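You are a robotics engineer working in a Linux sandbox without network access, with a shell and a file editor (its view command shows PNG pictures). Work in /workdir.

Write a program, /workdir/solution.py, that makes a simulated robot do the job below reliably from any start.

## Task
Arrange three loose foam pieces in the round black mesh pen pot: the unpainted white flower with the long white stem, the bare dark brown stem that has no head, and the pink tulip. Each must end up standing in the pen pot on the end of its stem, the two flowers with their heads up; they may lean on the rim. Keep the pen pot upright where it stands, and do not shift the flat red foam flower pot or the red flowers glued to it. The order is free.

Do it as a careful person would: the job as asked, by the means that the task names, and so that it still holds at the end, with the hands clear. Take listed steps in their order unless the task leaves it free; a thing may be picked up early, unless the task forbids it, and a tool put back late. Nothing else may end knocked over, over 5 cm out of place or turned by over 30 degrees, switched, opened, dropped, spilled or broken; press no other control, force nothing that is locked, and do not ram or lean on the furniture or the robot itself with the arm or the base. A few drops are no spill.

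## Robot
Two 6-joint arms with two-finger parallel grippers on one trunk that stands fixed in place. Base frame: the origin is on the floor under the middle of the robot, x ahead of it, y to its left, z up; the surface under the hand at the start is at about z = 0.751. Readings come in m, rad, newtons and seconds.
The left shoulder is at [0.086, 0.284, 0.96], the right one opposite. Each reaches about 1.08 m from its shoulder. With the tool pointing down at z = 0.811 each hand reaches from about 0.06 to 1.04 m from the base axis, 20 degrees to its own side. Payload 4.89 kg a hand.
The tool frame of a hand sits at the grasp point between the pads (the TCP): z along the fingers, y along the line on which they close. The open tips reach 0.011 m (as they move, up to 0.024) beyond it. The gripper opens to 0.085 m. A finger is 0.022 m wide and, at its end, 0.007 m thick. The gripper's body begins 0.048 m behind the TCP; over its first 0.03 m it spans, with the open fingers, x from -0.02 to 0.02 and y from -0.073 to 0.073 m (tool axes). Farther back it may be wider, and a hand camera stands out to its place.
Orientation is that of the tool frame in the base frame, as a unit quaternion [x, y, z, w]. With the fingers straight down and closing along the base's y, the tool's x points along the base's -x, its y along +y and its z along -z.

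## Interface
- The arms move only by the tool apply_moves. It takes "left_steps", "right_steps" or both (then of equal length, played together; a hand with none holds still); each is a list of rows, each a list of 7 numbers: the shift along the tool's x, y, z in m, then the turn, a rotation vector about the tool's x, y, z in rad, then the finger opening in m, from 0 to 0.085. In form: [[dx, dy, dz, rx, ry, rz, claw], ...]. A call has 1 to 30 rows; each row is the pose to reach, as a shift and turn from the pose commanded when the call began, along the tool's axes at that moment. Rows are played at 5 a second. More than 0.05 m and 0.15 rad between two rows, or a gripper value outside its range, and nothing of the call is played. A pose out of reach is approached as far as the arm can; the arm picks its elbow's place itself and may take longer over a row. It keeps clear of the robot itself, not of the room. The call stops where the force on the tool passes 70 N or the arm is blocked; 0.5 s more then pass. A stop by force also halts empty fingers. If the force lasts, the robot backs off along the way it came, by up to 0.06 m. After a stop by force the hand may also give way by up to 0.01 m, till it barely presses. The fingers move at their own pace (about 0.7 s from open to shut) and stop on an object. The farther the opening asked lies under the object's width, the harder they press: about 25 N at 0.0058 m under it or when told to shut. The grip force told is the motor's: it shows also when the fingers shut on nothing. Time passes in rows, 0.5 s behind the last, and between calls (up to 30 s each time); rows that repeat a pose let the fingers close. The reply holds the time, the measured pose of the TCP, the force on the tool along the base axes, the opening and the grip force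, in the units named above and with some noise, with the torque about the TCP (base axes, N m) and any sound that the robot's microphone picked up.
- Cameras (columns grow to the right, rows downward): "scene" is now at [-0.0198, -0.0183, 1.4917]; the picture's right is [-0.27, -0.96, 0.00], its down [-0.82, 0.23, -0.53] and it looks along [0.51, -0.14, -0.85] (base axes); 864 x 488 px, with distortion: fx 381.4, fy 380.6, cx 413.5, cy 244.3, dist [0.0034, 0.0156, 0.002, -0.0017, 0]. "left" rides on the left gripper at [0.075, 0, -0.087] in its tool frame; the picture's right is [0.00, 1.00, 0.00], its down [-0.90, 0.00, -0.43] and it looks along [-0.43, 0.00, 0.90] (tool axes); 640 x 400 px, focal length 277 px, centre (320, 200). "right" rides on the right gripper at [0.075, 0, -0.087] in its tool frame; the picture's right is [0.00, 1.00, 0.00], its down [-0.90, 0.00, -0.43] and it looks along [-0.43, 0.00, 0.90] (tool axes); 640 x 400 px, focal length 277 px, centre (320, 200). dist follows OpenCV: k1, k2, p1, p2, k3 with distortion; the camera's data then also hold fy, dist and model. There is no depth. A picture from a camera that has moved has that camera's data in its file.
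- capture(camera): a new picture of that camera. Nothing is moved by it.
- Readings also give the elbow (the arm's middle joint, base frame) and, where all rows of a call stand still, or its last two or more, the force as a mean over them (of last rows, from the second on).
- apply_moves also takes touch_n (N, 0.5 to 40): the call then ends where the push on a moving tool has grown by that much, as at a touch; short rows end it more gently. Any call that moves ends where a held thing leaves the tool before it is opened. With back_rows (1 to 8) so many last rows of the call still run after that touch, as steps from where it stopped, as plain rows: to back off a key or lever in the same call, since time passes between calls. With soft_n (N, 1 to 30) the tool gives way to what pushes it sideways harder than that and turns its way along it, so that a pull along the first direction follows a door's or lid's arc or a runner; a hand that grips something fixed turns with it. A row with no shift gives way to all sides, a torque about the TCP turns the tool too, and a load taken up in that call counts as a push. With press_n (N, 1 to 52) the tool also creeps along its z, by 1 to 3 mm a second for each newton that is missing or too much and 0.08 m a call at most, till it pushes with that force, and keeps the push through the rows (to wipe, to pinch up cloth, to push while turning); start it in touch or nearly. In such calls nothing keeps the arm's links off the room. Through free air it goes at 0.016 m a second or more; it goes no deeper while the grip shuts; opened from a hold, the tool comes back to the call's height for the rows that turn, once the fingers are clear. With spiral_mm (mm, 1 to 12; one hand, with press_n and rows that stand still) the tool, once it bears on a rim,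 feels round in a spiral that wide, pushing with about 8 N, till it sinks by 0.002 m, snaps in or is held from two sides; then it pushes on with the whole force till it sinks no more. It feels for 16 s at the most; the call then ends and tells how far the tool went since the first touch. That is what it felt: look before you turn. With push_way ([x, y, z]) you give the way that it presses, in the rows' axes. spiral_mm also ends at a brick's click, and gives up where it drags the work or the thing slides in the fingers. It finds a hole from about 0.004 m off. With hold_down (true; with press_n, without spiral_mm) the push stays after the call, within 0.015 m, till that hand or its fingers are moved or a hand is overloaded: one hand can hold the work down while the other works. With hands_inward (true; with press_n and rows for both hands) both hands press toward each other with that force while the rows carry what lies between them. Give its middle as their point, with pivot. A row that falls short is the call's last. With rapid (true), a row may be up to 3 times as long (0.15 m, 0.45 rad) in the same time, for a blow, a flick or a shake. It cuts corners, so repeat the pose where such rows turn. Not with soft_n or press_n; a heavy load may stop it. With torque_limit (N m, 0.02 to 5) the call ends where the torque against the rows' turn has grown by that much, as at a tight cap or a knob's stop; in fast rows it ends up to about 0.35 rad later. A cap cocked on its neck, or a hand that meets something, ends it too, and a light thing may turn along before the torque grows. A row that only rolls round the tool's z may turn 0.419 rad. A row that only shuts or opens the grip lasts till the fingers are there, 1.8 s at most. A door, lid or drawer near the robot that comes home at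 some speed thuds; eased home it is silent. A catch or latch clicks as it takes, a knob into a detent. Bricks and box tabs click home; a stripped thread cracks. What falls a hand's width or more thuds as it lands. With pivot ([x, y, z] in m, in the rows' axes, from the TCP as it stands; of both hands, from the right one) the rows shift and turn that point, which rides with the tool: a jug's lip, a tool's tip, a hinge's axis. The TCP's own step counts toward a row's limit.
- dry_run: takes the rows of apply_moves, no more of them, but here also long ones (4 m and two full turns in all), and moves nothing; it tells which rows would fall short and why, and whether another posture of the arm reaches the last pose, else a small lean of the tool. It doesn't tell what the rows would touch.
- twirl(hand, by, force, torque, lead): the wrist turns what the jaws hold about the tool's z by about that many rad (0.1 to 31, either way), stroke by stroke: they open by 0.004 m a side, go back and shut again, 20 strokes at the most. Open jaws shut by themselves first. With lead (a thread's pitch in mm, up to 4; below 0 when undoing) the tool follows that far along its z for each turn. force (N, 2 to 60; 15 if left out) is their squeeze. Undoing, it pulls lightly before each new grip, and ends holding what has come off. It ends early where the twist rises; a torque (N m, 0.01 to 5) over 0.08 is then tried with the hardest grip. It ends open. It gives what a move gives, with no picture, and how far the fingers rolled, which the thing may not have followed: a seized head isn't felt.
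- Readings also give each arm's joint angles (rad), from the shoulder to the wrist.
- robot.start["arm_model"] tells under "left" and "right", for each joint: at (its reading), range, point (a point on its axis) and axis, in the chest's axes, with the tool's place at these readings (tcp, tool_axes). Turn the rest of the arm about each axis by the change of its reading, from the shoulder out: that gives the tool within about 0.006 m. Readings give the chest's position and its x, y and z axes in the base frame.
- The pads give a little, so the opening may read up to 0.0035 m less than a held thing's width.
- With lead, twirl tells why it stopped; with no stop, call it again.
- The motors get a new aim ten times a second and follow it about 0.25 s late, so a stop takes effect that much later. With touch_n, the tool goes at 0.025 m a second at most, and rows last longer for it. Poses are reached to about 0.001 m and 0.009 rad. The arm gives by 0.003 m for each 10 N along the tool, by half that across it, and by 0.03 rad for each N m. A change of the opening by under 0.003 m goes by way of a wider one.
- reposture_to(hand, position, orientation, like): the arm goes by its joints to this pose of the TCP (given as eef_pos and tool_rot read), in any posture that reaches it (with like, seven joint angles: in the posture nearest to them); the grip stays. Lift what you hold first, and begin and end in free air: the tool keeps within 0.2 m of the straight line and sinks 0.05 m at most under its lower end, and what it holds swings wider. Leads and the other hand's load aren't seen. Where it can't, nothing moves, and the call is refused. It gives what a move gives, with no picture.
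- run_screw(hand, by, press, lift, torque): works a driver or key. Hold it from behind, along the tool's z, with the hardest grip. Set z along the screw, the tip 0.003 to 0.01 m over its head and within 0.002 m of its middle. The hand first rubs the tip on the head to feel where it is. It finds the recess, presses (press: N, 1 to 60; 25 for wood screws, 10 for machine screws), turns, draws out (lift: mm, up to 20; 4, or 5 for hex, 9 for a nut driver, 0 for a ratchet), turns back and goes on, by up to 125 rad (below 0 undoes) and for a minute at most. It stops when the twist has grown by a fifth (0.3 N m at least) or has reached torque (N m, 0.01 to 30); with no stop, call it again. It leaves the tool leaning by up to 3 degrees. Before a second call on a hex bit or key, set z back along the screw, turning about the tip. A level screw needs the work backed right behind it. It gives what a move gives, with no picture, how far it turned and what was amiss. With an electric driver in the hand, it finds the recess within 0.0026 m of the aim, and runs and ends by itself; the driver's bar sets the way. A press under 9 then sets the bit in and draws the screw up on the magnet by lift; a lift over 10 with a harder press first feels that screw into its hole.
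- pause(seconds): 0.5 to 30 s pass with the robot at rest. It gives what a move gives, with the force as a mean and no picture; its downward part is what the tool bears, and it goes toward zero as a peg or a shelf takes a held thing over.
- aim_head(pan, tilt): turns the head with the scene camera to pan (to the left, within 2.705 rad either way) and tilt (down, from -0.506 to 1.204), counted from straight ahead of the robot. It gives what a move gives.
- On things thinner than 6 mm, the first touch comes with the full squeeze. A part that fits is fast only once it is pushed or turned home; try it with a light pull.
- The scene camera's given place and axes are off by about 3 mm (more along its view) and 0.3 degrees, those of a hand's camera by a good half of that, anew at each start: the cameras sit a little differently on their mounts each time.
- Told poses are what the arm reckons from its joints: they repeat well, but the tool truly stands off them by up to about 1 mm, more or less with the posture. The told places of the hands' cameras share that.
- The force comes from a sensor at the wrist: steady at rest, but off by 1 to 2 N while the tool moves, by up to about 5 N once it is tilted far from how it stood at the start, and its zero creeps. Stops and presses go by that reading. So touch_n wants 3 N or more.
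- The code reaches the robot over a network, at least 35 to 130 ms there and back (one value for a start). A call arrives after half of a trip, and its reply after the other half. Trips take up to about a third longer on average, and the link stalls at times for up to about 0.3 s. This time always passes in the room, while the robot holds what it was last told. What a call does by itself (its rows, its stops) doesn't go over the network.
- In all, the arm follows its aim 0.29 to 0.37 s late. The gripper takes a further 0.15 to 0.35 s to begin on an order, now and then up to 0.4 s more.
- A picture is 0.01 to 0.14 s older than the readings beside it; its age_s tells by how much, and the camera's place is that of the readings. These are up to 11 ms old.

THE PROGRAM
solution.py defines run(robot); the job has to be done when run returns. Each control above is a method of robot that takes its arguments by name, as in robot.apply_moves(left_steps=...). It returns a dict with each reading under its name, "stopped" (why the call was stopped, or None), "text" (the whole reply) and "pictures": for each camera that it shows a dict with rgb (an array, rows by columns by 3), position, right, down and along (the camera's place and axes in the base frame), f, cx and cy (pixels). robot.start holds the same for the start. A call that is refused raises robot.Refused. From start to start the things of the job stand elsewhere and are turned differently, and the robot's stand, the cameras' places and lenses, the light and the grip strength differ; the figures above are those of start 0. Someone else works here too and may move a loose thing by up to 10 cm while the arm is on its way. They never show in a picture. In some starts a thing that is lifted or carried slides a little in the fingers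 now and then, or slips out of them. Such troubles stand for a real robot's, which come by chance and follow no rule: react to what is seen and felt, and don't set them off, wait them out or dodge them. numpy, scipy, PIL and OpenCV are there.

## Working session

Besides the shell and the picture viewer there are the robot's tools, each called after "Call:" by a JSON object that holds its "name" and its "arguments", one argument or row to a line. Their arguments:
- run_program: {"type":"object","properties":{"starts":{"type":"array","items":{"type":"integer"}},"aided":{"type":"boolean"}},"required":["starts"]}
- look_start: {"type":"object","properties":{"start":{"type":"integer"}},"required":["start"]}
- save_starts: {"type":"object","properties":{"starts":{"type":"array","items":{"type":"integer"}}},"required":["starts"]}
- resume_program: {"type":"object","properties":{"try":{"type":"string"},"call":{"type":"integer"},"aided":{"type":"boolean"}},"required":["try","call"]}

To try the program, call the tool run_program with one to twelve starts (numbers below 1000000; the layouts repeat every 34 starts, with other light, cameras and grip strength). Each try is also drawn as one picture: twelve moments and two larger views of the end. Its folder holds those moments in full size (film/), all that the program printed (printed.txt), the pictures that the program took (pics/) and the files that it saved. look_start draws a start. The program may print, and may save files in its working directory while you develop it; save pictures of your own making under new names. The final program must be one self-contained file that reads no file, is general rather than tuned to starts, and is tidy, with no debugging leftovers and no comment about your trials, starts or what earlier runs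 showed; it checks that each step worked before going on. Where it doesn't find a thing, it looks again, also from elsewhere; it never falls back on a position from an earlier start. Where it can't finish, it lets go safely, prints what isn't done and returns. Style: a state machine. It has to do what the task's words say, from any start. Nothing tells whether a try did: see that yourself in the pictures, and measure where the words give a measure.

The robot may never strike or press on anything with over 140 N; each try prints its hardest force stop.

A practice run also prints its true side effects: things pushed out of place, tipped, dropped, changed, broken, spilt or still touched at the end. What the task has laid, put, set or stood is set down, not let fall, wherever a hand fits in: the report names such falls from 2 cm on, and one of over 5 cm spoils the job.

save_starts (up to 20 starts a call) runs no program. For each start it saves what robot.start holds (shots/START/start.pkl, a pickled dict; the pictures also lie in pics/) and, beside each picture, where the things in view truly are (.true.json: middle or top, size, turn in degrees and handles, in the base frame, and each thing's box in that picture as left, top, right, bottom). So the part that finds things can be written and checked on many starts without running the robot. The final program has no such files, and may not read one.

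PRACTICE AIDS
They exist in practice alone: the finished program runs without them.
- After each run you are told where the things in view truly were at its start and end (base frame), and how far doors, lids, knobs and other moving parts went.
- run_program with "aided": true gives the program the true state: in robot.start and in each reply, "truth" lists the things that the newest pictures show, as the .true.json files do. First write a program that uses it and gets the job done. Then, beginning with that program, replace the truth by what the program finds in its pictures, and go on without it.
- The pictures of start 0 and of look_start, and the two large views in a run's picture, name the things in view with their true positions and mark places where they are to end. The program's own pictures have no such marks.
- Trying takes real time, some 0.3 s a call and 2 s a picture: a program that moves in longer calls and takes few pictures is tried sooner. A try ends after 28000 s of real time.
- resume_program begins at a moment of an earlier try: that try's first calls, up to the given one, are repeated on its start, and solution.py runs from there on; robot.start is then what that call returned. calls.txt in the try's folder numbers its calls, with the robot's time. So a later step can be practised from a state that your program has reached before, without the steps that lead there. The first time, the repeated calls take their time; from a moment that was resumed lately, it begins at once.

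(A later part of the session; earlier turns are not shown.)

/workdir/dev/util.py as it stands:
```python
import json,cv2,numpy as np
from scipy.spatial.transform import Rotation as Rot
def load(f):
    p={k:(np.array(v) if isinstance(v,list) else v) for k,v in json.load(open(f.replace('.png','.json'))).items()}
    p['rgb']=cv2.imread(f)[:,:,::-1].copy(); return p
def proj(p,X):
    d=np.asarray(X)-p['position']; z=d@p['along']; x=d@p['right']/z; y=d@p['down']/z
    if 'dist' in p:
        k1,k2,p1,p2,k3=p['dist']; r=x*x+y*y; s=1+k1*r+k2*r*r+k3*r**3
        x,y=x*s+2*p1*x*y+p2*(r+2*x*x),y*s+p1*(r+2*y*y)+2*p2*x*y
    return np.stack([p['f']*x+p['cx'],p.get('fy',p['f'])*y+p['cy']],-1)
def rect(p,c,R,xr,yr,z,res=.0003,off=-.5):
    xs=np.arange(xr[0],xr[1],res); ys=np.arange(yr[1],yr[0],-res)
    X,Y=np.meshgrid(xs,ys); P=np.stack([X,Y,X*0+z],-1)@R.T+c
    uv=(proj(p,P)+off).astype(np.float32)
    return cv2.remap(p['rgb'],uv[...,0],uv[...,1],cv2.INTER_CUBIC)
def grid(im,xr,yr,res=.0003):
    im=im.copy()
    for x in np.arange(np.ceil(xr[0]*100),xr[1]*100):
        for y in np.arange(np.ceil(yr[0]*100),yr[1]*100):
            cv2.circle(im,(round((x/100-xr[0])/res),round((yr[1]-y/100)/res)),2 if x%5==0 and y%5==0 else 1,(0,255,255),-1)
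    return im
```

```bash
cd /workdir; cat dev/p4_plan.py
```

```text
# ---------------------------------------------------------------------- planning

FREE_AIR = CLUTTER_TOP + 0.015      # hands and loads travel above this height
PICK_PLAY = 0.014                   # how much wider than the stem the fingers come down
RELEASE_OPENING = 0.044
GRIP_STYLES = [(0.6, False), (0.45, False), (0.75, False), (0.3, False),    # (tilt, camera
               (0.4, True), (0.25, True), (0.1, False), (0.1, True)]        # toward the top)
UPRIGHT_STYLES = [(0.0, False), (0.0, True)]
SETBACKS_A_PIECE, SETBACKS_IN_ALL = 10, 28

Pick = namedtuple("Pick", "arm grip station symmetry")
Stand = namedtuple("Stand", "score way hover deep halfway leaning settled")
Plan = namedtuple("Plan", "score pick stand")
NO_PLAN = Plan(-0.05, None, None)


class Status(Enum):
    LOOSE = auto()
    UNCHECKED = auto()
    STANDING = auto()


@dataclass(eq=False)
class Piece:
    shape: Shape
    pose: np.ndarray = None
    status: Status = Status.LOOSE
    handled: bool = False
    setbacks: int = 0
    false_leads: list = field(default_factory=list)

    def balls(self):
        return self.shape.balls.at(self.pose)

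    def lift(self):
        return shift(max(FREE_AIR + 0.01 - self.balls().lowest(), 0.02) * Z)

    def may_be_upset(self):
        return self.handled or (self.pose is not None and self.pose[2, 2] < 0.5)

    def covers(self, other):
        """Whether lifting the other piece would lift this one too."""
        mine, theirs = self.balls(), other.balls()
        apart = mine.centres[:, None] - theirs.centres
        over = norm(apart[..., :2], axis=-1) < mine.radii[:, None] + theirs.radii + 0.015
        return apart[over, 2].sum() > 0.004 * over.sum()

    def leeway(self):
        """The slide and turn by which a measured pose may be off; the table keeps it level."""
        askew = abs(self.pose[2, 2]) < 0.99999
        return (0.002, 0.0015, 0.0015 * askew), (0.05 * askew, 0.01 * askew, 0.01)


def grip_on(shape, station, normal, tilt, turned):
    """The tool pose in the shape's frame that pinches the stem from the side of this normal.

    The fingers slant toward the foot, so they point downward once the piece is upright.
    """
    along = shape.tangent(station)
    z = -normal * np.cos(tilt) - along * np.sin(tilt)
    x = normal * np.sin(tilt) - along * np.cos(tilt)
    corner = shape.middle(station) - (shape.thickness / 2 - 0.0015) * normal
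    place = corner - fingertip(shape.width(station)) * z + FINGER_HALF_WIDTH * x
    return pose_of(np.c_[x, np.cross(z, x), z], place) @ FLIPS[int(turned)]


def across_faces(grip):
    return abs(grip[2, 1]) > 0.7


def pinched_width(shape, pick):
    return shape.thickness if across_faces(pick.grip) else shape.width(pick.station)


def pick_tools(piece, grip):
    """Tool poses for a pick: in free air, just short of the piece, on it, and lifted."""
    on = piece.pose @ grip
    side = 1 if across_faces(grip) else 2
    normal = -np.sign(grip[side, 2]) * piece.pose[:3, side]
    near = shift(0.03 * normal) @ on
    high = shift(0.03 * normal + max(FREE_AIR + 0.015 - near[2, 3], 0) * Z) @ near
    return np.array([high, near, on, piece.lift() @ on])


def backed_off(tools):
    return shift(0.01 * Z) @ tools @ shift(-0.07 * Z)


def stands_in(pot, shape, others, toward=0.0, within=np.pi, count=1000):
    """Random ways to lower a shape upright into the pot and lean it on the rim.

    Each follows a chord of the pot: the foot goes to one end, the stem leans on the other.
    """
    radius = shape.width(shape.stations[10]) / 2
    reach = POT_INSIDE - radius - 0.003
    way, twist = toward + RANDOM.uniform(-within, within, count), RANDOM.normal(0, 0.4, count)
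    lane = RANDOM.uniform(-0.92, 0.92, count) * reach
    half = np.sqrt(reach ** 2 - lane ** 2)
    entry = half * RANDOM.uniform(-0.6, 0.2, count)
    lean = np.arctan2(2 * half, POT_RIM - POT_FLOOR)

    def poses(along, height, tilt):
        foot = np.stack([along, lane, np.full(count, height - TABLE)], -1)
        turn = rotation(np.outer(tilt, Y)) @ rotation(np.outer(twist, Z))
        return pose_of(rotation(np.outer(way, Z)), pot) @ pose_of(turn, foot) @ shape.stance()

    descent = [poses(entry, height, 0 * lean)
               for height in np.linspace(POT_RIM + 0.035, POT_FLOOR + 0.018, 4)]
    halfway = poses((entry - half) / 2, POT_FLOOR + 0.012, lean / 2)
    leaning = poses(-half, POT_FLOOR + 0.006, lean)
    settled = poses(-half, POT_FLOOR + 0.006, lean + 0.07)
    gap = POT_INSIDE - radius - np.hypot(entry, lane)
    for step in (leaning, halfway, *descent):
        free = gap > -0.003
        gap[free] = np.minimum(gap[free], shape.balls.at(step[free]).gap(others))
    score = 1.5 * np.minimum(gap, 0.005) + 0.02 * lean - 0.002 * np.abs(twist)
    chosen = [index for index in np.argsort(-score)[:count // 5] if gap[index] > -0.003]
    columns = score, way, descent[0], descent[-1], halfway, leaning, settled
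    return Stand(*(column[chosen] for column in columns))


class World:
    """What is known of the table and the arms, and the motions that it leaves room for."""

    def __init__(self, robot):
        left, right = self.arms = Arm(robot, "left"), Arm(robot, "right")
        left.partner, right.partner = right, left
        self.pieces = [Piece(shape) for shape in (TULIP, WHITE_FLOWER, BROWN_STEM)]
        self.pot = None

    def nearer_arm(self, place):
        return self.arms[int(place[1] < 0)]

    def move_pot(self, place):
        """Note the pot's place; what stands in it goes along with a real move."""
        for piece in self.pieces:
            if piece.status is not Status.LOOSE and norm(place - self.pot) > 0.003:
                piece.pose = shift(place - self.pot) @ piece.pose
        self.pot = place

    def stands(self, piece):
        """Whether the piece goes down through the pot's mouth to its floor, with its top up."""
        foot = lower_end(piece.shape, piece.pose)[0]
        spine = carry(piece.pose, piece.shape.spine)
        at_rim = spine[np.argmin(np.abs(spine[:, 2] - POT_RIM))]
        inside = all(norm((point - self.pot)[:2]) < POT_OUTSIDE + 0.006 for point in (foot, at_rim))
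        return inside and foot[2] < POT_FLOOR + 0.025 and unit(at_rim - foot)[2] > 0.65

    def waiting(self):
        """The pieces still to stand and not given up on, the short one first."""
        loose = [piece for piece in self.pieces
                 if piece.status is Status.LOOSE and piece.setbacks < SETBACKS_A_PIECE]
        return sorted(loose, key=lambda piece: len(piece.shape.head) > 0)

    def others_waiting(self, piece):
        return [other for other in self.waiting() if other is not piece and other.pose is not None]

    def rivals(self, piece):
        """What could be mistaken for this piece: the more distinctive ones, and those in the pot."""
        ahead = self.pieces[:self.pieces.index(piece)]
        return [other.balls() for other in self.pieces
                if other.pose is not None and (other in ahead or other.status is not Status.LOOSE)]

    @contextmanager
    def supposing(self):
        """Inside this block the arms count as parked; poses given to pieces are undone after it."""
        poses, tools = [piece.pose for piece in self.pieces], [arm.tool for arm in self.arms]
        for arm in self.arms:
            arm.tool = arm.rest
        try:
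            yield
        finally:
            for piece, pose in zip(self.pieces, poses):
                piece.pose = pose
            for arm, tool in zip(self.arms, tools):
                arm.tool = tool

    def things(self, but=None):
        known = [piece.balls() for piece in self.pieces if piece.pose is not None and piece is not but]
        return Balls.union(known + [MAST])

    def crowd(self, piece):
        """What the piece must leave room for: the others, and the loose ones' way up."""
        lifted = [other.balls().at(other.lift()).grown(0.02)
                  for other in self.others_waiting(piece) if not upright(other.pose)]
        return Balls.union([self.things(but=piece), *lifted])

    def room(self, arm, tools, opening, floor, margin, load=None, but=None, reserved=()):
        """For each tool pose, the least clearance beyond the margins; below zero is too tight."""
        joints = arm.joints(tools)
        room = 0.1 * np.minimum(joints - JOINT_LIMITS[:, 0], JOINT_LIMITS[:, 1] - joints).min(-1)
        near = room > -0.02
        links, hand = arm.chain(joints[near])[1], hand_balls(opening)
        hand = (hand if load is None else Balls.union([hand, load])).at(tools[near])
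        shoulder, forearm, wrist = (links.part(part) for part in (Arm.SHOULDER, Arm.FOREARM, Arm.WRIST))
        outer, other, things = Balls.union([forearm, wrist]), arm.partner, self.things(but)
        robot = [MAST, other.body(), *reserved] + ([other.reach_of_load()] if other.load else [])
        gaps = [room[near], hand.lowest() - floor, outer.lowest() - FREE_AIR,
                Balls.union([links, hand]).gap(Balls.union(robot)) - 0.03,
                hand.gap(Balls.union([shoulder, forearm])) - 0.01, wrist.gap(shoulder) - 0.015,
                hand.gap(things) - margin, outer.gap(things) - 0.025]
        if self.pot is not None:
            gaps.append(hand.gap_to_pot(self.pot) - margin)
        room[near] = np.min(gaps, 0)
        return room

    def room_to_travel(self, arm, tools, reserved=()):
        return self.room(arm, tools, arm.opening, FREE_AIR, 0.02, arm.load, reserved=reserved)

    def route(self, arm, goal):
        """A clear path to the goal: straight if that will do, else ever more arched."""
        ends = np.array([arm.tool, goal])
        (first, last), (here, there) = arm.joints(ends), ends[:, :3, 3]
        tight = np.clip(self.room_to_travel(arm, ends), (-1, -0.02), 0) - 0.002
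        share = (1 - np.cos(np.linspace(0, np.pi, 60)))[:, None] / 2
        arch = np.abs(np.sin(np.pi * share))
        for attempt in range(400):
            wild = min(attempt / 100, 1)
            pace = share ** np.exp(RANDOM.normal(0, 0.5 * wild, 6))
            tools = arm.chain(first + pace * (last - first) + arch * RANDOM.normal(0, 0.4 * wild, 6))[0]
            swung = RANDOM.uniform(0, wild ** 2)
            detour = wild * (RANDOM.normal(0, 0.08, 3) + RANDOM.uniform(0, 0.25) * Z)
            tools[:, :3, 3] = (swung * tools[:, :3, 3] + (1 - swung) * (here + share * (there - here))
                               + arch ** 0.7 * detour)
            steps = inv(tools[:-1]) @ tools[1:]
            rows = np.maximum(norm(steps[:, :3, 3], axis=1) / 0.04, norm(turn_of(steps), axis=1) / 0.11)
            gone = np.r_[0, np.cumsum(rows)]
            needed = np.minimum(tight[0] + 0.004 * gone, tight[1] + 0.004 * (gone[-1] - gone))
            smooth = np.abs(np.diff(arm.joints(tools), axis=0)).max() < 0.5
            if smooth and (self.room_to_travel(arm, tools) >= np.minimum(needed, 0)).all():
                marks = np.linspace(0, gone[-1], int(gone[-1]) + 2)[1:]
                index, rest = np.divmod(np.interp(marks, gone, np.arange(60)) - 1e-9, 1)
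                index, rest = index.astype(int), rest[:, None]
                return tools[index] @ pose_of(rotation(rest * turn_of(steps[index])),
                                              rest * steps[index, :3, 3])
        raise NoRoom(f"the {arm.side} arm has no clear way")

    def viewpoints(self, arm, points, axis, elevations, reserved=()):
        """Two tool poses whose camera shows the points from different sides of the axis."""
        count, target = 2500, (points.min(0) + points.max(0)) / 2
        around, roll = RANDOM.uniform(-np.pi, np.pi, (2, count))
        elevation, distance = RANDOM.uniform(*elevations, count), 0.24 + RANDOM.exponential(0.08, count)
        gaze = (rotation(np.outer(around, Z)) @ rotation(np.outer(elevation + np.pi / 2, Y))
                @ rotation(np.outer(roll, Z)))
        cameras = pose_of(gaze @ rotation(-0.2 * X), target - distance[:, None] * gaze[:, :, 2])
        cameras = cameras[self.room_to_travel(arm, cameras @ inv(HAND_CAMERA), reserved) > 0.008][:500]
        if len(cameras) < 2:
            raise NoRoom(f"the {arm.side} hand has no room to look")
        tools, eyes, other = cameras @ inv(HAND_CAMERA), cameras[:, :3, 3], arm.partner
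        sights = carry(inv(cameras), points)
        shown = (np.abs(sights[..., :2]) < sights[..., 2:] * (1.05, 0.65)).all(-1)
        shown &= sights[..., 2] > 0.16
        shown &= ~blocked(sights, hand_balls(arm.opening).at(inv(HAND_CAMERA)))
        shown &= ~blocked(sights, Balls.union([other.body(), self.things()]).at(inv(cameras)))
        merit = 1.5 * shown.mean(1) - 0.8 * norm(eyes - target, axis=1)
        sides, joints = unit(np.cross(eyes - target, axis)), arm.joints(tools)
        pairs = merit[:, None] + merit + np.minimum(np.abs(np.cross(sides, axis) @ sides.T), 0.85)
        pairs -= 0.06 * (np.abs(joints - arm.joints(arm.tool)).max(1)[:, None]
                         + np.abs(joints[:, None] - joints).max(2))
        if other.load:    # spare the hand the way round the other's load
            flank = dot(tools[:, :3, 3] - other.tool[:3, 3], other.tool[:3, 1]) > 0
            pairs -= flank[:, None] != flank
        return tools[list(np.unravel_index(np.argmax(pairs), pairs.shape))]

    def best_stand(self, piece, pick, stands):
        """The one of the stands that suits this arm and grip best, or None."""
        arm = pick.arm
        poses = np.array(stands[2:]) @ pick.symmetry
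        tools = np.concatenate([poses @ pick.grip, backed_off(poses[-1:] @ pick.grip)])
        joints = arm.joints(tools)
        room = self.room(arm, tools, RELEASE_OPENING, POT_RIM - 0.008, 0.004, but=piece).min(0)
        usable = (room > 0) & (np.ptp(joints, axis=0).max(1) < 1.5)
        if not usable.any():
            return None
        from_own_side = tools[0, :, 1, 2] * arm.mirror[1]
        score = stands.score + 0.3 * np.minimum(room, 0.015) + 0.005 * from_own_side
        best = np.argmax(np.where(usable, score, -np.inf))
        return Stand(score[best], stands.way[best], *poses[:, best])

    def plan_stand(self, piece, pick, toward):
        """Where in the pot the piece goes as it sits in the fingers, leaning about that way."""
        for within, count in ((0.2, 1000), (np.pi, 3000)):
            stands = stands_in(self.pot, piece.shape, self.crowd(piece), toward, within, count)
            stand = self.best_stand(piece, pick, stands)
            if stand:
                return stand
        return None

    def picks(self, piece, stations, styles, normal=Z):
        """The ways to take the piece up that there is room for, as (merit, pick), best first."""
        shape, found = piece.shape, []
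        ways = [(0.001 * (rank + 2 * place), symmetry @ grip_on(shape, station, face * normal, *style),
                 station * symmetry[0, 0], symmetry)
                for symmetry, face, (place, station), (rank, style)
                in product(shape.symmetries, (1, -1), enumerate(stations), enumerate(styles))]
        tools = np.stack([pick_tools(piece, grip) for _, grip, _, _ in ways], 1)
        opening = shape.width(stations[0]) + PICK_PLAY
        for arm in self.arms:
            room = self.room(arm, tools, opening, TABLE - 0.02, 0.008, but=piece).min(0)
            usable = (room > 0) & (np.ptp(arm.joints(tools), axis=0).max(1) < 1.5)
            stretch = norm(backed_off(tools[2])[:, :3, 3] - arm.base * arm.mirror, axis=1)
            merit = 0.3 * np.minimum(room, 0.015) - 0.01 * stretch
            merit += RANDOM.normal(0, 0.0007 * piece.setbacks, len(ways))
            found += [(merit[index] - ways[index][0], Pick(arm, *ways[index][1:]))
                      for index in np.flatnonzero(usable)]
        return sorted(found, key=lambda entry: -entry[0])

    def plans(self, piece, picks, **sampling):
        """Plans for those of the first picks that lead into the pot, best first."""
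        stands, found = stands_in(self.pot, piece.shape, self.crowd(piece), **sampling), []
        for number, (merit, pick) in enumerate(picks):
            if found and number >= 10:
                break
            stand = self.best_stand(piece, pick, stands)
            if stand:
                found.append(Plan(merit + stand.score, pick, stand))
        return sorted(found, key=lambda plan: -plan.score)

    def plan(self, piece):
        """How to take and stand the piece so that the pieces after it keep a wide choice."""
        picks = self.picks(piece, piece.shape.grips, GRIP_STYLES)
        plans = [plan for way in np.linspace(0, 2 * np.pi, 12, endpoint=False)
                 for plan in self.plans(piece, picks, toward=way, within=np.pi / 12, count=400)[:1]]

        def outlook(plan):
            total = plan.score
            with self.supposing():
                piece.pose = plan.stand.settled
                for other in self.others_waiting(piece):
                    choice = self.plans(other, self.picks(other, other.shape.grips, GRIP_STYLES))
                    total += choice[0].score + 0.008 * np.log(len(choice)) if choice else NO_PLAN.score
                    other.pose = choice[0].stand.settled if choice else other.pose
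            return total

        return max(plans, key=outlook, default=NO_PLAN)

    def plan_tip(self, piece):
        """A pick for a piece that rests on its edge, and a slanting pose from which it settles flat."""
        middle = carry(piece.pose, piece.shape.middle(np.zeros(1)))[0]
        face_up = unit(np.cross(piece.pose[:3, 2], Z))
        for slant, (_, pick) in product((0.7, -0.7), self.picks(piece, np.zeros(1), UPRIGHT_STYLES, Y)):
            pose = pose_of(rotation(slant * face_up), middle + 0.009 * Z) @ shift(-middle) @ piece.pose
            if self.can_lay(piece, pick, pose):
                return pick, pose
        raise NoRoom("it rests on its edge where neither hand can tip it over")

    def can_lay(self, piece, pick, pose):
        tools = pick_tools(Piece(piece.shape, pose), pick.grip)
        return self.room(pick.arm, tools, RELEASE_OPENING, TABLE - 0.02, 0.008, but=piece).min() > 0.003

    def plan_shift(self, piece, view):
        """A pick for a piece that lies awkwardly, and a handier pose on the bare table for it."""
        shape, count = piece.shape, 600
        face = FLIPS[0 if piece.pose[2, 2] > 0 else 2]
        moves = np.c_[RANDOM.uniform((0, -0.2), (0.15, 0.2), (count, 2)), np.zeros(count)]
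        places = np.r_[piece.pose[:2, 3], TABLE + shape.thickness / 2] + sorted(moves, key=norm)
        poses = pose_of(rotation(np.outer(RANDOM.uniform(-np.pi, np.pi, count), Z)), places) @ face
        laid = shape.balls.at(poses)
        vacated = norm(laid.centres[:, :, None] - piece.balls().centres, axis=-1).min(-1) < 0.02
        bare = (vacated | (view.cue_at(laid.centres, WOOD) > 0.3)).all(1)
        poses = poses[bare & (laid.gap_to_pot(self.pot) > 0.05)
                      & (laid.gap(self.things(but=piece)) > 0.03)]
        picks = self.picks(piece, sorted(shape.stations[3:-1:2], key=abs), UPRIGHT_STYLES)
        for pose in poses[:60]:
            with self.supposing():
                piece.pose = pose
                movers = [pick for _, pick in picks if self.can_lay(piece, pick, pose)]
                onward = self.picks(piece, shape.grips[:1], GRIP_STYLES[:1]) if movers else []
                if onward and self.plans(piece, onward):
                    return movers[0], pose
        raise NoRoom("it lies where neither hand can take it")
```

```bash
cd /workdir; cat dev/p5_job.py; cat dev/tracing.txt
```

```text
# ----------------------------------------------------------------- state machine

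WORK_AREA = (np.array([0.5, 0, TABLE]), 0.68)    # centre and radius of what the hands reach
TOUCH = 5                                        # N


class State(Enum):
    PREPARE = auto()
    FIND_POT = auto()
    SURVEY = auto()
    SEARCH = auto()
    INSPECT = auto()
    APPROACH = auto()
    GRIP = auto()
    CARRY = auto()
    AIM = auto()
    LOWER = auto()
    RELEASE = auto()
    LAY_DOWN = auto()
    VERIFY = auto()
    RECOVER = auto()
    FINISH = auto()
    DONE = auto()


class Job:
    """Each state is the method of its name; it returns the next state or raises Setback."""

    def __init__(self, robot):
        self.robot, self.world = robot, World(robot)
        self.mount_errors = {"scene": np.zeros(3)}
        self.setbacks = 0
        self.piece = self.pick = self.stand = self.bed = self.overview = None
        self.views = []

    def run(self):
        state = State.PREPARE
        while state is not State.DONE:
            try:
                state = getattr(self, state.name.lower())()
            except (Setback, self.robot.Refused) as trouble:
                print(f"{state.name}{f' ({self.piece.shape.name})' if self.piece else ''}: {trouble}")
                self.setbacks += 1
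                if self.piece:
                    self.piece.setbacks += 1
                state = State.RECOVER if self.setbacks < SETBACKS_IN_ALL else State.FINISH

    # States

    def prepare(self):
        """Measure how the hand cameras sit on their mounts, and face the table."""
        for arm in self.world.arms:
            picture = self.robot.start["pictures"][arm.side]
            self.mount_errors[arm.side] = find_mount_error(picture, arm.tool)
        self.robot.aim_head(pan=0.0, tilt=1.0)
        return State.FIND_POT

    def find_pot(self):
        """Sight the pot from afar, then measure its place from close by."""
        self.park(*self.world.arms)
        for view, centre, radius in self.outlooks():
            for guess in sight_pot(view, centre, radius)[:2]:
                views = self.look_twice(self.world.nearer_arm(guess), pot_points(guess), Z, (0.85, 1.2))
                place = find_pot_near(views, guess)
                if place is not None:
                    self.world.move_pot(place)
                    return State.SURVEY
                self.park(*self.world.arms)
        raise Setback("the pen pot is not to be seen")

    def survey(self):
        """See where things lie now, and choose the next piece."""
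        world = self.world
        self.park(*world.arms)
        if any(piece.status is Status.UNCHECKED for piece in world.pieces):
            return State.VERIFY
        if not world.waiting():
            return State.FINISH
        self.piece, self.overview = world.waiting()[0], self.look("scene")
        for piece in sorted(world.waiting(), key=world.pieces.index):
            nearby = [] if piece.pose is None else [(self.overview, piece.pose[:3, 3], 0.18)]
            self.locate(piece, [*nearby, (self.overview, *WORK_AREA)], piece.may_be_upset())
        place = find_pot_near([self.overview], world.pot)
        if place is not None and norm(place - world.pot) > 0.02:
            self.find_pot()
        return State.SEARCH if self.piece.pose is None else State.INSPECT

    def search(self):
        """Look from elsewhere for a piece that the survey did not show."""
        piece = self.piece
        self.locate(piece, self.outlooks(), any_face=True)
        self.park(*self.world.arms)
        if piece.pose is not None:
            return State.INSPECT
        if piece.handled:
            self.suspect_in_pot(piece)
        piece.setbacks += 3
        raise Setback("it is not to be seen on the table")

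    def inspect(self):
        """Measure the piece and those next to it with a hand camera; one on top goes first."""
        heap = [self.piece] + [other for other in self.world.others_waiting(self.piece)
                               if other.balls().gap(self.piece.balls()) < 0.07]
        views = {}
        for self.piece in reversed(heap):
            views[self.piece] = self.measure_lying(self.piece)
        self.piece = min(heap, key=lambda piece: sum(other.covers(piece) for other in heap))
        self.views = views[self.piece]
        return State.APPROACH

    def approach(self):
        """Plan the grip and bring the fingers over the stem, watching that it stays put."""
        world, piece = self.world, self.piece
        with world.supposing():
            (_, self.pick, self.stand), bed = world.plan(piece), piece.pose
            if self.pick is None:
                self.pick, bed = (world.plan_tip(piece) if on_edge(piece.pose)
                                  else world.plan_shift(piece, self.overview))
        self.bed = bed, pick_tools(Piece(piece.shape, bed), self.pick.grip)
        arm = self.pick.arm
        self.park(arm.partner)
        arm.set_fingers(pinched_width(piece.shape, self.pick) + PICK_PLAY)
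        self.travel(arm, pick_tools(piece, self.pick.grip)[0])
        self.check_unmoved(arm, piece)
        arm.follow(between(arm.tool, pick_tools(piece, self.pick.grip)[1], 0.015))
        self.check_unmoved(arm, piece)
        return State.GRIP

    def grip(self):
        """Close on the stem with just enough force, and lift it."""
        piece, arm, grip = self.piece, self.pick.arm, self.pick.grip
        _, _, on, lifted = pick_tools(piece, grip)
        arm.follow(between(arm.tool, on, 0.004), tolerance=0.003, touch_n=TOUCH)
        arm.pinch(pinched_width(piece.shape, self.pick))
        arm.load, piece.pose, piece.handled = piece.shape.balls.at(inv(grip)), None, True
        arm.follow(between(arm.tool, lifted, 0.012))
        return State.CARRY if self.stand else State.LAY_DOWN

    def carry(self):
        """Bring the piece upright over the pot."""
        arm = self.pick.arm
        self.park(arm.partner)
        self.stand = self.world.plan_stand(self.piece, self.pick, self.stand.way)
        if self.stand is None:
            raise Setback("there is no way into the pot with this grip")
        self.travel(arm, self.stand.hover @ self.pick.grip)
        return State.AIM

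    def aim(self):
        """With the free hand's camera, measure the pot and how the piece sits in the fingers."""
        world, shape, stand = self.world, self.piece.shape, self.stand
        arm, grip, _, symmetry = self.pick
        ahead = [stand.deep @ grip, stand.settled @ grip, backed_off(stand.settled @ grip)]
        reserved = [*map(arm.body, ahead), *map(shape.balls.at, (stand.halfway, stand.settled))]
        points = np.r_[carry(stand.hover @ symmetry, shape.spine[:13:2]), pot_points(world.pot)]
        views = self.look_twice(arm.partner, points, Z, (0.65, 1.05), reserved)
        self.measure_pot(views)
        self.measure_grip([*views, self.look(arm.side)])
        stand = world.plan_stand(self.piece, self.pick, stand.way)
        if stand is None:
            raise Setback("there is no way into the pot from here")
        self.stand = stand
        return State.LOWER

    def lower(self):
        """Lower the piece into the pot and lean it over to the rim."""
        arm, grip = self.pick.arm, self.pick.grip
        self.travel(arm, self.stand.hover @ grip)
        self.check_aim()
        arm.follow(between(arm.tool, self.stand.deep @ grip, 0.005), tolerance=0.004, touch_n=TOUCH)
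        self.check_aim()
        arm.follow(through([arm.tool, self.stand.halfway @ grip, self.stand.leaning @ grip], 0.005),
                   touch_n=TOUCH)
        return State.RELEASE

    def release(self):
        """Let the piece sink against the rim, and draw the fingers away without touching it."""
        arm = self.pick.arm
        for piece in self.world.pieces:
            if piece is self.piece or piece.status is Status.STANDING:
                piece.status = Status.UNCHECKED
        self.piece.pose = self.stand.settled
        arm.open_toward(self.stand.settled @ self.pick.grip, RELEASE_OPENING)
        arm.follow(between(arm.tool, backed_off(arm.tool), 0.01))
        return State.VERIFY

    def lay_down(self):
        """Lay the held piece on its bed: where it was taken from, or a handier place."""
        arm, piece = self.pick.arm, self.piece
        pose, (_, near, on, lifted) = self.bed
        self.travel(arm, lifted)
        arm.follow(between(arm.tool, near, 0.012))
        arm.follow(between(arm.tool, shift(0.001 * Z) @ on, 0.003), tolerance=0.018, touch_n=TOUCH)
        piece.pose = pose
        arm.open_toward(arm.tool, arm.opening + PICK_PLAY)
        arm.follow(through([arm.tool, near, lifted], 0.015))
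        piece.setbacks += 1
        return State.SURVEY

    def verify(self):
        """See whether each piece left in the pot stands on its floor with the top up."""
        world, arm = self.world, self.pick.arm
        doubtful = [piece for piece in world.pieces if piece.status is Status.UNCHECKED]
        astray = {}
        for attempt, observer in enumerate((arm.partner, arm, arm.partner)):
            points = [pot_points(world.pot)] + [piece.balls().centres[::2] for piece in doubtful]
            if attempt:
                self.park(observer.partner)
                points.append(world.pot + 0.27 * Z + 0.14 * heading(np.arange(8) * np.pi / 4))
            views = self.look_twice(observer, np.concatenate(points), Z, (0.7, 1.15))
            self.measure_pot(views)
            for piece in doubtful:
                seen = find_standing(views, piece.shape, piece.pose, world.pot)
                if seen.rating > RECOGNISED:
                    piece.pose, astray[piece] = seen.pose, views
                    if world.stands(piece):
                        piece.status = Status.STANDING
            doubtful = [piece for piece in doubtful if piece.status is Status.UNCHECKED]
            if not doubtful:
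                return State.SURVEY
        for piece in doubtful:
            print(f"VERIFY ({piece.shape.name}): it is not seen standing in the pot")
            piece.status, piece.pose = Status.LOOSE, piece.pose if piece in astray else None
            piece.setbacks += 1
        for piece in doubtful:
            if piece in astray and piece.setbacks < SETBACKS_A_PIECE:
                self.piece, self.views = piece, astray[piece]
                return State.APPROACH
        return State.SURVEY

    def recover(self):
        """Get both hands into free air and go on from what they hold."""
        world = self.world
        self.note_drop()
        for arm in world.arms:
            self.withdraw(arm)
        if any(arm.load is not None for arm in world.arms):
            return State.CARRY if self.stand and self.piece.setbacks % 5 else State.LAY_DOWN
        return State.FIND_POT if world.pot is None else State.SURVEY

    def finish(self):
        """Put down what is still held, take the hands clear, and tell what is done."""
        self.note_drop()
        for arm in self.world.arms:
            for step in (self.withdraw, self.empty, self.park):
                try:
                    step(arm)
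                except (Setback, self.robot.Refused) as trouble:
                    print(f"FINISH: {trouble}")
        undone = [piece.shape.name for piece in self.world.pieces
                  if piece.status is not Status.STANDING]
        print(f"Not done. Not seen standing in the pen pot: {', '.join(undone)}." if undone
              else "All three pieces stand in the pen pot.")
        return State.DONE

    # Looking

    def look(self, camera):
        picture = self.robot.capture(camera=camera)["pictures"][camera]
        body = Balls.union([arm.body() for arm in self.world.arms])
        return View(picture, self.mount_errors[camera], body)

    def look_twice(self, arm, points, axis, elevations, reserved=()):
        """Views of the points from two sides of the axis."""
        for retries in (2, 1, 0):
            try:
                views = []
                for tool in self.world.viewpoints(arm, points, axis, elevations, reserved):
                    self.travel(arm, tool)
                    views.append(self.look(arm.side))
                return views
            except NoRoom:
                if not retries:
                    raise

    def outlooks(self):
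        """Views of the table with the area that each covers: from the head, then the hands."""
        yield self.look("scene"), *WORK_AREA
        for across, ahead in ((-0.35, 0.45), (-0.05, 0.65), (0.05, 0.45), (0.4, 0.45)):
            centre = np.array([ahead, across, TABLE])
            arm = self.world.nearer_arm(centre)
            self.park(arm.partner)
            ring = centre + 0.25 * heading(np.arange(12) * np.pi / 6)
            for view in self.look_twice(arm, ring, X, (1.0, 1.45)):
                yield view, centre, 0.35

    def locate(self, piece, outlooks, any_face):
        """Note the piece's likeliest pose, or none; each false lead makes it harder to convince."""
        best, rivals = UNSEEN, self.world.rivals(piece)
        for view, *area in outlooks:
            seen = find_lying([view], piece.shape, *area, any_face, rivals, piece.false_leads)
            best = max(best, seen, key=lambda sighting: sighting.rating)
            if best.rating > CONFIRMED:
                break
        needed = min(GLIMPSED + 0.04 * len(piece.false_leads), CONFIRMED)
        piece.pose = best.pose if best.rating > needed else None

    def measure_lying(self, piece):
        """Refine the pose of a piece on the table; returns the views that showed it."""
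        place, axis = piece.pose[:3, 3], piece.pose[:3, 0]
        arm, rivals = self.world.nearer_arm(place), self.world.rivals(piece)
        self.park(arm.partner)
        views = self.look_twice(arm, piece.balls().centres, axis, (0.95, 1.4))
        seen = find_lying(views, piece.shape, place, 0.14, piece.may_be_upset(), rivals)
        if seen.rating < RECOGNISED:
            piece.false_leads.append(piece.pose)
            piece.pose = None
            raise Setback("a closer look does not show it there")
        piece.pose, piece.false_leads = seen.pose, []
        return views

    def measure_pot(self, views):
        place = find_pot_near(views, self.world.pot)
        if place is None:
            raise Setback("the pen pot does not show clearly")
        self.world.move_pot(place)

    def measure_grip(self, views):
        shape, (arm, grip, station, _) = self.piece.shape, self.pick
        believed = arm.tool @ inv(grip)
        pose = fit_held(views, shape, believed, station)
        if rate_edges(views, shape, pose) < HELD_SEEN:
            raise Setback("it does not show clearly in the fingers")
        self.pick = self.pick._replace(grip=inv(pose) @ arm.tool)
        arm.load = shape.balls.at(inv(self.pick.grip))
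        if parted(shape, pose, believed) > 0.05:
            raise Setback("it has swivelled in the fingers")
        if rate_upright(views, shape, pose, lower_end(shape, pose)[1], any_edge=True) < HELD_SEEN:
            raise Setback("its lower end does not show clearly")

    def check_unmoved(self, arm, piece):
        """Confirm from the hand's present place that the piece has stayed, and refine its pose."""
        view, shape = self.look(arm.side), piece.shape
        pose = fit_piece(self.views + [view], shape, piece.pose, *piece.leeway(),
                         shape.middle(self.pick.station))
        head_gone = len(shape.head) and match_piece(view, shape, pose)[TOP] < HEAD_SEEN
        if head_gone or not match_piece(view, shape, pose, any_edge=True)[WEAKEST] > STALK_SEEN:
            raise Setback("it has been moved")
        self.views.append(view)
        piece.pose = pose

    def check_aim(self):
        """Confirm that the pot has stayed and that the piece has not slid in the fingers."""
        shape, (arm, grip, station, _) = self.piece.shape, self.pick
        views = [self.look(arm.partner.side), self.look(arm.side)]
        place = find_pot_near(views[:1], self.world.pot)
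        if place is not None and norm(place - self.world.pot) > 0.006:
            raise Setback("the pen pot has moved")
        believed = arm.tool @ inv(grip)
        pose = fit_held(views, shape, believed, station)
        before, after = (rate_edges(views[:1], shape, tried) for tried in (believed, pose))
        foot = lower_end(shape, believed)[0]
        slide = norm(np.cross(lower_end(shape, pose)[0] - foot, unit(foot - views[0].eye)))
        if after > before + 0.12 and slide > (0.005 if foot[2] > POT_RIM else 0.012):
            raise Setback("it has slid in the fingers")

    def note_drop(self):
        """If the piece has left the fingers, expect it in the pot or else on the table below."""
        if not (self.pick and self.pick.arm.lost_load()):
            return
        piece, arm = self.piece, self.pick.arm
        pose, arm.load = arm.tool @ inv(self.pick.grip), None
        foot = lower_end(piece.shape, pose)[0]
        if self.stand and upright(pose) and norm((foot - self.world.pot)[:2]) < 2 * POT_OUTSIDE:
            piece.pose, piece.status = self.stand.settled, Status.UNCHECKED
        else:
            piece.pose = shift((*pose[:2, 3], TABLE))

    def suspect_in_pot(self, piece):
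        """Have the pot checked for a piece that has gone missing."""
        foot = -0.028, 0, POT_FLOOR + 0.004 - TABLE
        leaning = pose_of(rotation(0.5 * Y), foot) @ piece.shape.stance()
        piece.pose = pose_of(rotation(RANDOM.uniform(-np.pi, np.pi) * Z), self.world.pot) @ leaning
        piece.status = Status.UNCHECKED

    # Moving

    def travel(self, arm, goal):
        arm.follow(self.world.route(arm, goal))

    def park(self, *arms):
        for arm in sorted(arms, key=lambda arm: -self.world.room_to_travel(arm, arm.rest[None])[0]):
            if norm((arm.tool - arm.rest)[:3, 3]) > 0.02:
                self.travel(arm, arm.rest)
            if arm.claw < WIDE_OPEN and arm.load is None:
                arm.set_fingers(WIDE_OPEN)

    def withdraw(self, arm):
        """Rise into free air, if the hand or its load is down among the things."""
        hand = hand_balls(arm.opening)
        lack = FREE_AIR - min(part.at(arm.tool).lowest() for part in (hand, arm.load or hand))
        if arm.load is None and arm.squeeze > 2:
            arm.set_fingers(arm.opening + PICK_PLAY)
        if lack > 0:
            arm.follow(between(arm.tool, shift((lack + 0.01) * Z) @ arm.tool, 0.012))

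    def empty(self, arm):
        if arm.load is not None:
            self.lay_down()


def run(robot):
    Job(robot).run()


# ---- development tracing (not part of the final program)
import pickle, time, functools
np.set_printoptions(precision=3, suppress=True, linewidth=220)
import builtins
_TF = open("trace.txt", "w", buffering=1)
def tprint(*a): builtins.print(*a, file=_TF)
def print(*a): builtins.print(*a); tprint("!!", *a)
LOG = []; TRUE = {}; NPIC = [0]; CLOCK = [0]
NAMES = {"pink tulip": "foam tulip", "white flower": "unpainted foam flower", "brown stem": "foam stem"}
def _err(shape, pose):
    t = TRUE.get(NAMES[shape.name])
    if pose is None: return "None"
    s = f"at {pose[:3,3]} ax {pose[:3,0].round(2)} n {pose[:3,2].round(2)}"
    return s + (f" ERR {((pose[:3,3]-t['centre'])*1000).round(1)}" if t and 'centre' in t else "")
class Spy:
    def __init__(s, r): s.r = r; s.start = r.start; s.Refused = r.Refused; s.n = 0
    def __getattr__(s, k):
        def f(**kw):
            o = getattr(s.r, k)(**kw); s.n += 1; NPIC[0] = s.n
            for t in o.get("truth", []) or []: TRUE[t["name"]] = t
            if k == "apply_moves":
                h = "left" if "left_steps" in kw else "right"; CLOCK[0] = o["clock"]
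                tprint(f"      #{s.n} {h[0]} {len(kw[h+'_steps'])} {o[h+'_eef_pos']} o {o[h+'_opening']} {o[h+'_finger_force']} F {o[h+'_contact_force']} q {o[h+'_joint angles']}", o["stopped"] or "", [l for l in o["text"].splitlines() if "sound" in l.lower() or "short" in l.lower()] or "")
            return o
        return f
_vi = View.__init__
def _view(self, picture, mount_error=(0, 0, 0), body=None):
    _vi(self, picture, mount_error, body)
    self.id = NPIC[0]
    if body is not None:
        p = dict(picture); p["rgb"] = cv2.imencode(".png", np.asarray(p["rgb"], np.uint8))[1]
        LOG.append(("view", self.id, p, np.array(mount_error), tuple(body), {k: TRUE.get(k) for k in [*NAMES.values(), "pen pot"]}))
View.__init__ = _view
def _wrap(name):
    f = globals()[name]
    def g(views, *a, **k):
        t = time.process_time(); r = f(views, *a, **k); t = time.process_time() - t; ids = [v.id for v in views]
        if name == "find_pot_near":
            tr = TRUE.get("pen pot"); tr = tr and tr.get("centre", tr.get("top"))
            tprint("   ", name, ids, r, "" if r is None else np.array([match_pot(v, r) for v in views]), f"ERR {((r[:2]-tr[:2])*1000).round(1)}" if tr and r is not None else "")
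            LOG.append((name, ids, None, a, k, r))
        else:
            pose = r.pose if isinstance(r, Sighting) else r
            tprint("   ", name, ids, a[0].name, f"{r.rating:.2f}" if isinstance(r, Sighting) else f"foot moved {((lower_end(a[0], r)[0]-lower_end(a[0], a[1])[0])*1000).round(1)} gain {rate_edges(views[:1], a[0], a[1]):.2f}>{rate_edges(views[:1], a[0], r):.2f}", _err(a[0], pose),
                  "" if pose is None else np.array([match_piece(v, a[0], pose, name=="fit_held") for v in views]).round(2).tolist(),
                  f"foot {((lower_end(a[0], pose)[0]-a[2])*1000).round()}" if name == "find_standing" and pose is not None else "", f"{t:.1f}s")
            LOG.append((name, ids, a[0].name, [[tuple(y) if isinstance(y, Balls) else y for y in x] if isinstance(x, list) else x for x in a[1:]], k, pose))
        return r
    globals()[name] = g
for _n in ("find_lying", "fit_held", "find_standing", "find_pot_near"): _wrap(_n)
def _state(name):
    f = getattr(Job, name)
    def g(self, *a):
        tprint(f"== {name} t={CLOCK[0]} cpu={time.process_time():.0f}")
        try: return f(self, *a)
        finally:
            if name == "check_unmoved":
                tprint("    ", _err(self.piece.shape, self.piece.pose), np.round(match_piece(self.views[-1], self.piece.shape, self.piece.pose), 2))
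                LOG.append((name, [NPIC[0]], self.piece.shape.name, [], {}, self.piece.pose))
            if name in ("approach", "aim") and self.stand and self.pick:
                k = self.pick; tprint(f"    plan {k.arm.side} tilt {np.arccos(abs(k.grip[2,2])):.2f} A{int((k.symmetry@k.grip)[0,0]>0)} st {k.station} score {self.stand.score*1000:.1f} way {np.degrees(self.stand.way):.0f} lean at {self.stand.leaning[:3,3]}")
            if name == "prepare": tprint(self.mount_errors)
    setattr(Job, name, g)
for _n in [s.name.lower() for s in State][:-1] + ["check_unmoved"]: _state(_n)
_follow = Arm.follow; DROPPED = set(); JOB = []; DR = np.random.default_rng()
def _dropping(self, path, *a, **k):
    import sys
    job, caller = JOB[0], [sys._getframe(n).f_code.co_name for n in (1, 2)]
    if self.load is not None and job.piece not in DROPPED and ("carry" in caller or (caller[0] == "grip" and DR.uniform() < .25)):
        DROPPED.add(job.piece); n = int(len(path) * DR.uniform(.6 if caller[0] == "grip" else .1, 1.1)) + 1
        _follow(self, path[:n]); tprint("INJECTED DROP", job.piece.shape.name, n, len(path), (self.tool @ inv(job.pick.grip))[:3, [3, 0]].T.ravel())
        self.set_fingers(self.opening + .004); self.set_fingers(.03); raise Setback("injected drop")
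    return _follow(self, path, *a, **k)
def run(robot):
    JOB.append(Job(Spy(robot)))
    if robot.start.get("truth"): Arm.follow = _dropping
    try: JOB[0].run()
    #Job(Spy(robot)).run()
    finally: pickle.dump(LOG, open("log.pkl", "wb"))
```

```bash
cd /workdir; cat dev/dbg.py dev/f.sh dev/t11.py dev/ed.py dev/end.py; ls runs | tail -30
```

```text
import sys,glob,time,pickle,json,os
sys.path.insert(0,'/workdir/dev')
for _f in sorted(glob.glob('/workdir/dev/p[0-9]_*.py')): exec(compile(open(_f).read(),_f,'exec'))
from util import load,rect,grid
from mont import mont
np.set_printoptions(precision=3,suppress=True,linewidth=200)
def draw(im,view,shape,pose,col=(0,255,0),k=1):
    pts=shape.outline[0]
    for z,c in((1,col),(-1,(0,200,255))):
        u,v=view.pixels(carry(pose,pts+z*Z*shape.thickness/2))
        for a,b in zip(u,v): cv2.circle(im,(int(((a+.5)*k-.5)*16),int(((b+.5)*k-.5)*16)),10*k,c,-1,cv2.LINE_AA,4)
def drawpot(im,view,p,k=1):
    for h in(0,.098):
        u,v=view.pixels(p+heading(np.linspace(0,6.28,20))*.04+h*Z)
        for a,b in zip(u,v): cv2.circle(im,(int(((a+.5)*k-.5)*16),int(((b+.5)*k-.5)*16)),10*k,(255,0,255),-1,cv2.LINE_AA,4)
RT=Rotation.from_matrix([[-0.9988, -0.016, 0.0459], [0.0329, -0.918, 0.3951], [0.0358, 0.3961, 0.9175]]).as_matrix()
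def shot_truth(i):
    t={}
    for c in ['scene','left','right']:
        for a in json.load(open(f'/workdir/shots/{i}/pics/000_{c}.true.json'))['things']: t[a['name']]=a
    return truth_poses(t)
def truth_poses(t):
    o={}
    a=t['foam stem'];o[BROWN_STEM]=pose_of(rotation(np.radians(a['yaw'])*Z),a['centre'])@pose_of(rotation(-.044*Z))
    a=t['unpainted foam flower'];o[WHITE_FLOWER]=pose_of(rotation(np.radians(a['yaw']+90)*Z),a['centre'])
    o[TULIP]=pose_of(RT,t['foam tulip']['centre'])
    a=t.get('pen pot');o['pot']=None if a is None else np.r_[a.get('centre',a.get('top'))[:2],TABLE]
    return o
SH={s.name:s for s in(TULIP,WHITE_FLOWER,BROWN_STEM)}
TN={"pink tulip": "foam tulip", "white flower": "unpainted foam flower", "brown stem": "foam stem"}
class Log:
    def __init__(s,d):
        L=pickle.load(open(f'/workdir/runs/{d}/log.pkl','rb'));s.pics={e[1]:e for e in L if e[0]=='view'};s.ev=[e for e in L if e[0]!='view']
    def pic(s,i):
        p=dict(s.pics[i][2]);p['rgb']=cv2.imdecode(p['rgb'],1);return p
    def view(s,i):
        e=s.pics[i];v=View(s.pic(i),e[3],Balls(*e[4]));v.id=i;return v
    def true(s,i,name):
        t=s.pics[i][5].get(TN.get(name,name));return None if not t else np.array(t.get('centre',t.get('top')))
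    def overlay(s,i,items,crop=True,size=(480,400)):
        v=s.view(i);k=2;im=(255*(s.pic(i)['rgb'][...,::-1]/255)**.8).astype(np.uint8)
        im[np.isnan(v.cues[0])]//=np.array([1,2,2],np.uint8)
        im=cv2.resize(im,None,fx=k,fy=k,interpolation=cv2.INTER_CUBIC);P=[]
        for sh,pose in items:
            if pose is None: continue
            if sh is None: drawpot(im,v,pose,k);P.append(pot_points(pose))
            else: draw(im,v,sh,pose,k=k);P.append(carry(pose,sh.balls.centres))
        if crop and P:
            u,w=v.pixels(np.concatenate(P));H,W=im.shape[:2];u=np.clip(u*k,0,W);w=np.clip(w*k,0,H)
            h=min(max(np.ptp(w),np.ptp(u)*size[1]/size[0])+80,H);ww=h*size[0]/size[1]
            x0=int(np.clip((u.min()+u.max()-ww)/2,0,W-ww));y0=int(np.clip((w.min()+w.max()-h)/2,0,H-h));im=im[y0:y0+int(h),x0:x0+int(ww)]
        im=cv2.resize(im,size,interpolation=cv2.INTER_AREA);cv2.putText(im,str(i),(5,15),0,.5,(0,255,255),1);return im
import re
class PLog(Log):
    "views rebuilt from pics/ and trace.txt"
    def __init__(s,d):
        s.d=D=f'/workdir/runs/{d}';ids=[int(l.split()[0]) for l in open(D+'/calls.txt') if 'capture' in l]
        fs=[f for f in sorted(glob.glob(D+'/pics/*.png')) if '/000_' not in f];assert len(fs)==len(ids),(len(fs),len(ids));s.f=dict(zip(ids,fs));s.q=[];s.ev=[];s.T={}
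        class R: start=pickle.load(open('/workdir/shots/0/start.pkl','rb'))
        s.w=World(R);num=lambda t:np.array([float(x) for x in t.replace(',',' ').split()])
        for l in open(D+'/trace.txt'):
            if l.startswith("{'scene'"): s.me=eval(l,{'array':np.array})
            m=re.match(r' +#(\d+) (\w) .* o (\S+) .* q \[(.*?)\]',l)
            if m: s.q.append((int(m[1]),m[2],float(m[3]),num(m[4])[[0,1,3,4,5,6]]))
            m=re.match(r' +(\w+) \[(.*?)\] (\w+ \w+) .*at \[(.*?)\] ax \[(.*?)\] n \[(.*?)\]',l)
            if m:
                e=re.search(r'ERR \[(.*?)\]',l)
                if e: s.T[int(num(m[2])[-1]),m[3]]=num(m[4])-num(e[1])/1000
                x=unit(num(m[5]));y=unit(np.cross(num(m[6]),x));s.ev.append((m[1],[int(i) for i in num(m[2])],m[3],None,None,pose_of(np.c_[x,y,np.cross(x,y)],num(m[4]))))
    def pic(s,i):
        p=json.load(open(s.f[i][:-3]+'json'));p['rgb']=cv2.imread(s.f[i])[...,::-1];return p
    def view(s,i):
        B=[]
        for a in s.w.arms:
            q=[e for e in s.q if e[0]<i and e[1]==a.side[0]][-1];a.opening=q[2];B.append(a.body(a.chain(q[3])[0]))
        v=View(s.pic(i),s.me[s.f[i].split('_')[-1][:-4]],Balls.union(B));v.id=i;return v
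    def true(s,i,name): return s.T.get((i,name))
def getlog(d): return PLog(d) if d.startswith('009') else Log(d)
def alldirs(): return [d for d in sorted(os.listdir('/workdir/runs')) if os.path.exists(f'/workdir/runs/{d}/log.pkl') and d[:3]>='007']
grep -vE '^ +#|find_pot_near|^== (recover|check|inspect|approach|survey|carry|aim|lower|find|prep)|^\{' /workdir/runs/$1/trace.txt | sed -E 's/ +/ /g; s/([^0-9])0\.([0-9])/\1.\2/g; s/ n \[[^]]* (-?)[.0-9]+ ?\]/ n\1/; s/find_//' | cut -c1-175
from dbg import *
for d in sys.argv[1:]:
    L=getlog(d);T=open(f'/workdir/runs/{d}/trace.txt').read();s=d[9:];last={}
    for e in [e for e in L.ev if e[0]=='find_standing'][:9]:
        pot=np.array(re.search(r'find_pot_near '+re.escape(str(e[1]))+r' \[(.*?)\]',T)[1].split(),float)
        sh=SH[e[2]];r=find_standing([L.view(i) for i in e[1]],sh,last.get(e[2],e[5]),pot);last[e[2]]=r.pose;tr=L.true(e[1][-1],e[2]);L.w.pot=pot
        s+=f" | {e[2][0]}{r.rating*100:.0f}{'' if L.w.stands(Piece(sh,r.pose)) else 'X'} {','.join(str(round(a*1000)) for a in r.pose[:3,3]-tr)}"
    print(s,flush=True)
def sub(f, a, b):
    f='/workdir/dev/'+f; s=open(f).read(); assert s.count(a)==1,(f,a,s.count(a)); open(f,'w').write(s.replace(a,b))
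def span(f, a, z, b):
    """replace from the start of a up to (not including) z"""
    f='/workdir/dev/'+f; s=open(f).read(); assert s.count(a)==1,(f,a,s.count(a)); i=s.index(a); j=s.index(z,i+len(a)); open(f,'w').write(s[:i]+b+s[j:])
from dbg import *
ims=[]
for d in [d for d in alldirs() if d.startswith(sys.argv[1])]:
    L=Log(d);last={e[2]:e for e in L.ev if e[0]=='find_standing'}
    P=[(e[1][-1],e[5]) for e in L.ev if e[0]=='find_pot_near' and e[5] is not None and L.pics[e[1][0]][2]['cx']<350]
    mv=[f'{b[0]}:{norm(b[1]-a[1])*1000:.0f}' for a,b in zip(P,P[1:]) if norm(b[1]-a[1])>.003]
    print(d[9:],' '.join(f'{n[0]} foot z {(lower_end(SH[n],e[5])[0][2]-TABLE)*1000:.0f}' for n,e in last.items()),'pot steps',mv)
    if last:
        i=max(e[1][-1] for e in last.values());v=L.view(i);im=(255*(L.pic(i)['rgb'][...,::-1]/255)**.7).astype(np.uint8);im=cv2.resize(im,(400,250),interpolation=cv2.INTER_AREA);cv2.putText(im,d[9:],(5,15),0,.5,(0,255,255),1);ims.append(im)
mont(ims,'z.png',4,400,250)
014_start16
014_start30
014_start34
015_start104
016_start16
016_start34
017_start16
017_start34
018_start34
019_start34
020_start138
020_start144
020_start147
020_start151
020_start155
020_start157
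020_start160
020_start164
020_start165
020_start166
020_start168
020_start169
021_start1
021_start12
021_start17
021_start20
021_start27
021_start3
021_start6
021_start9
```

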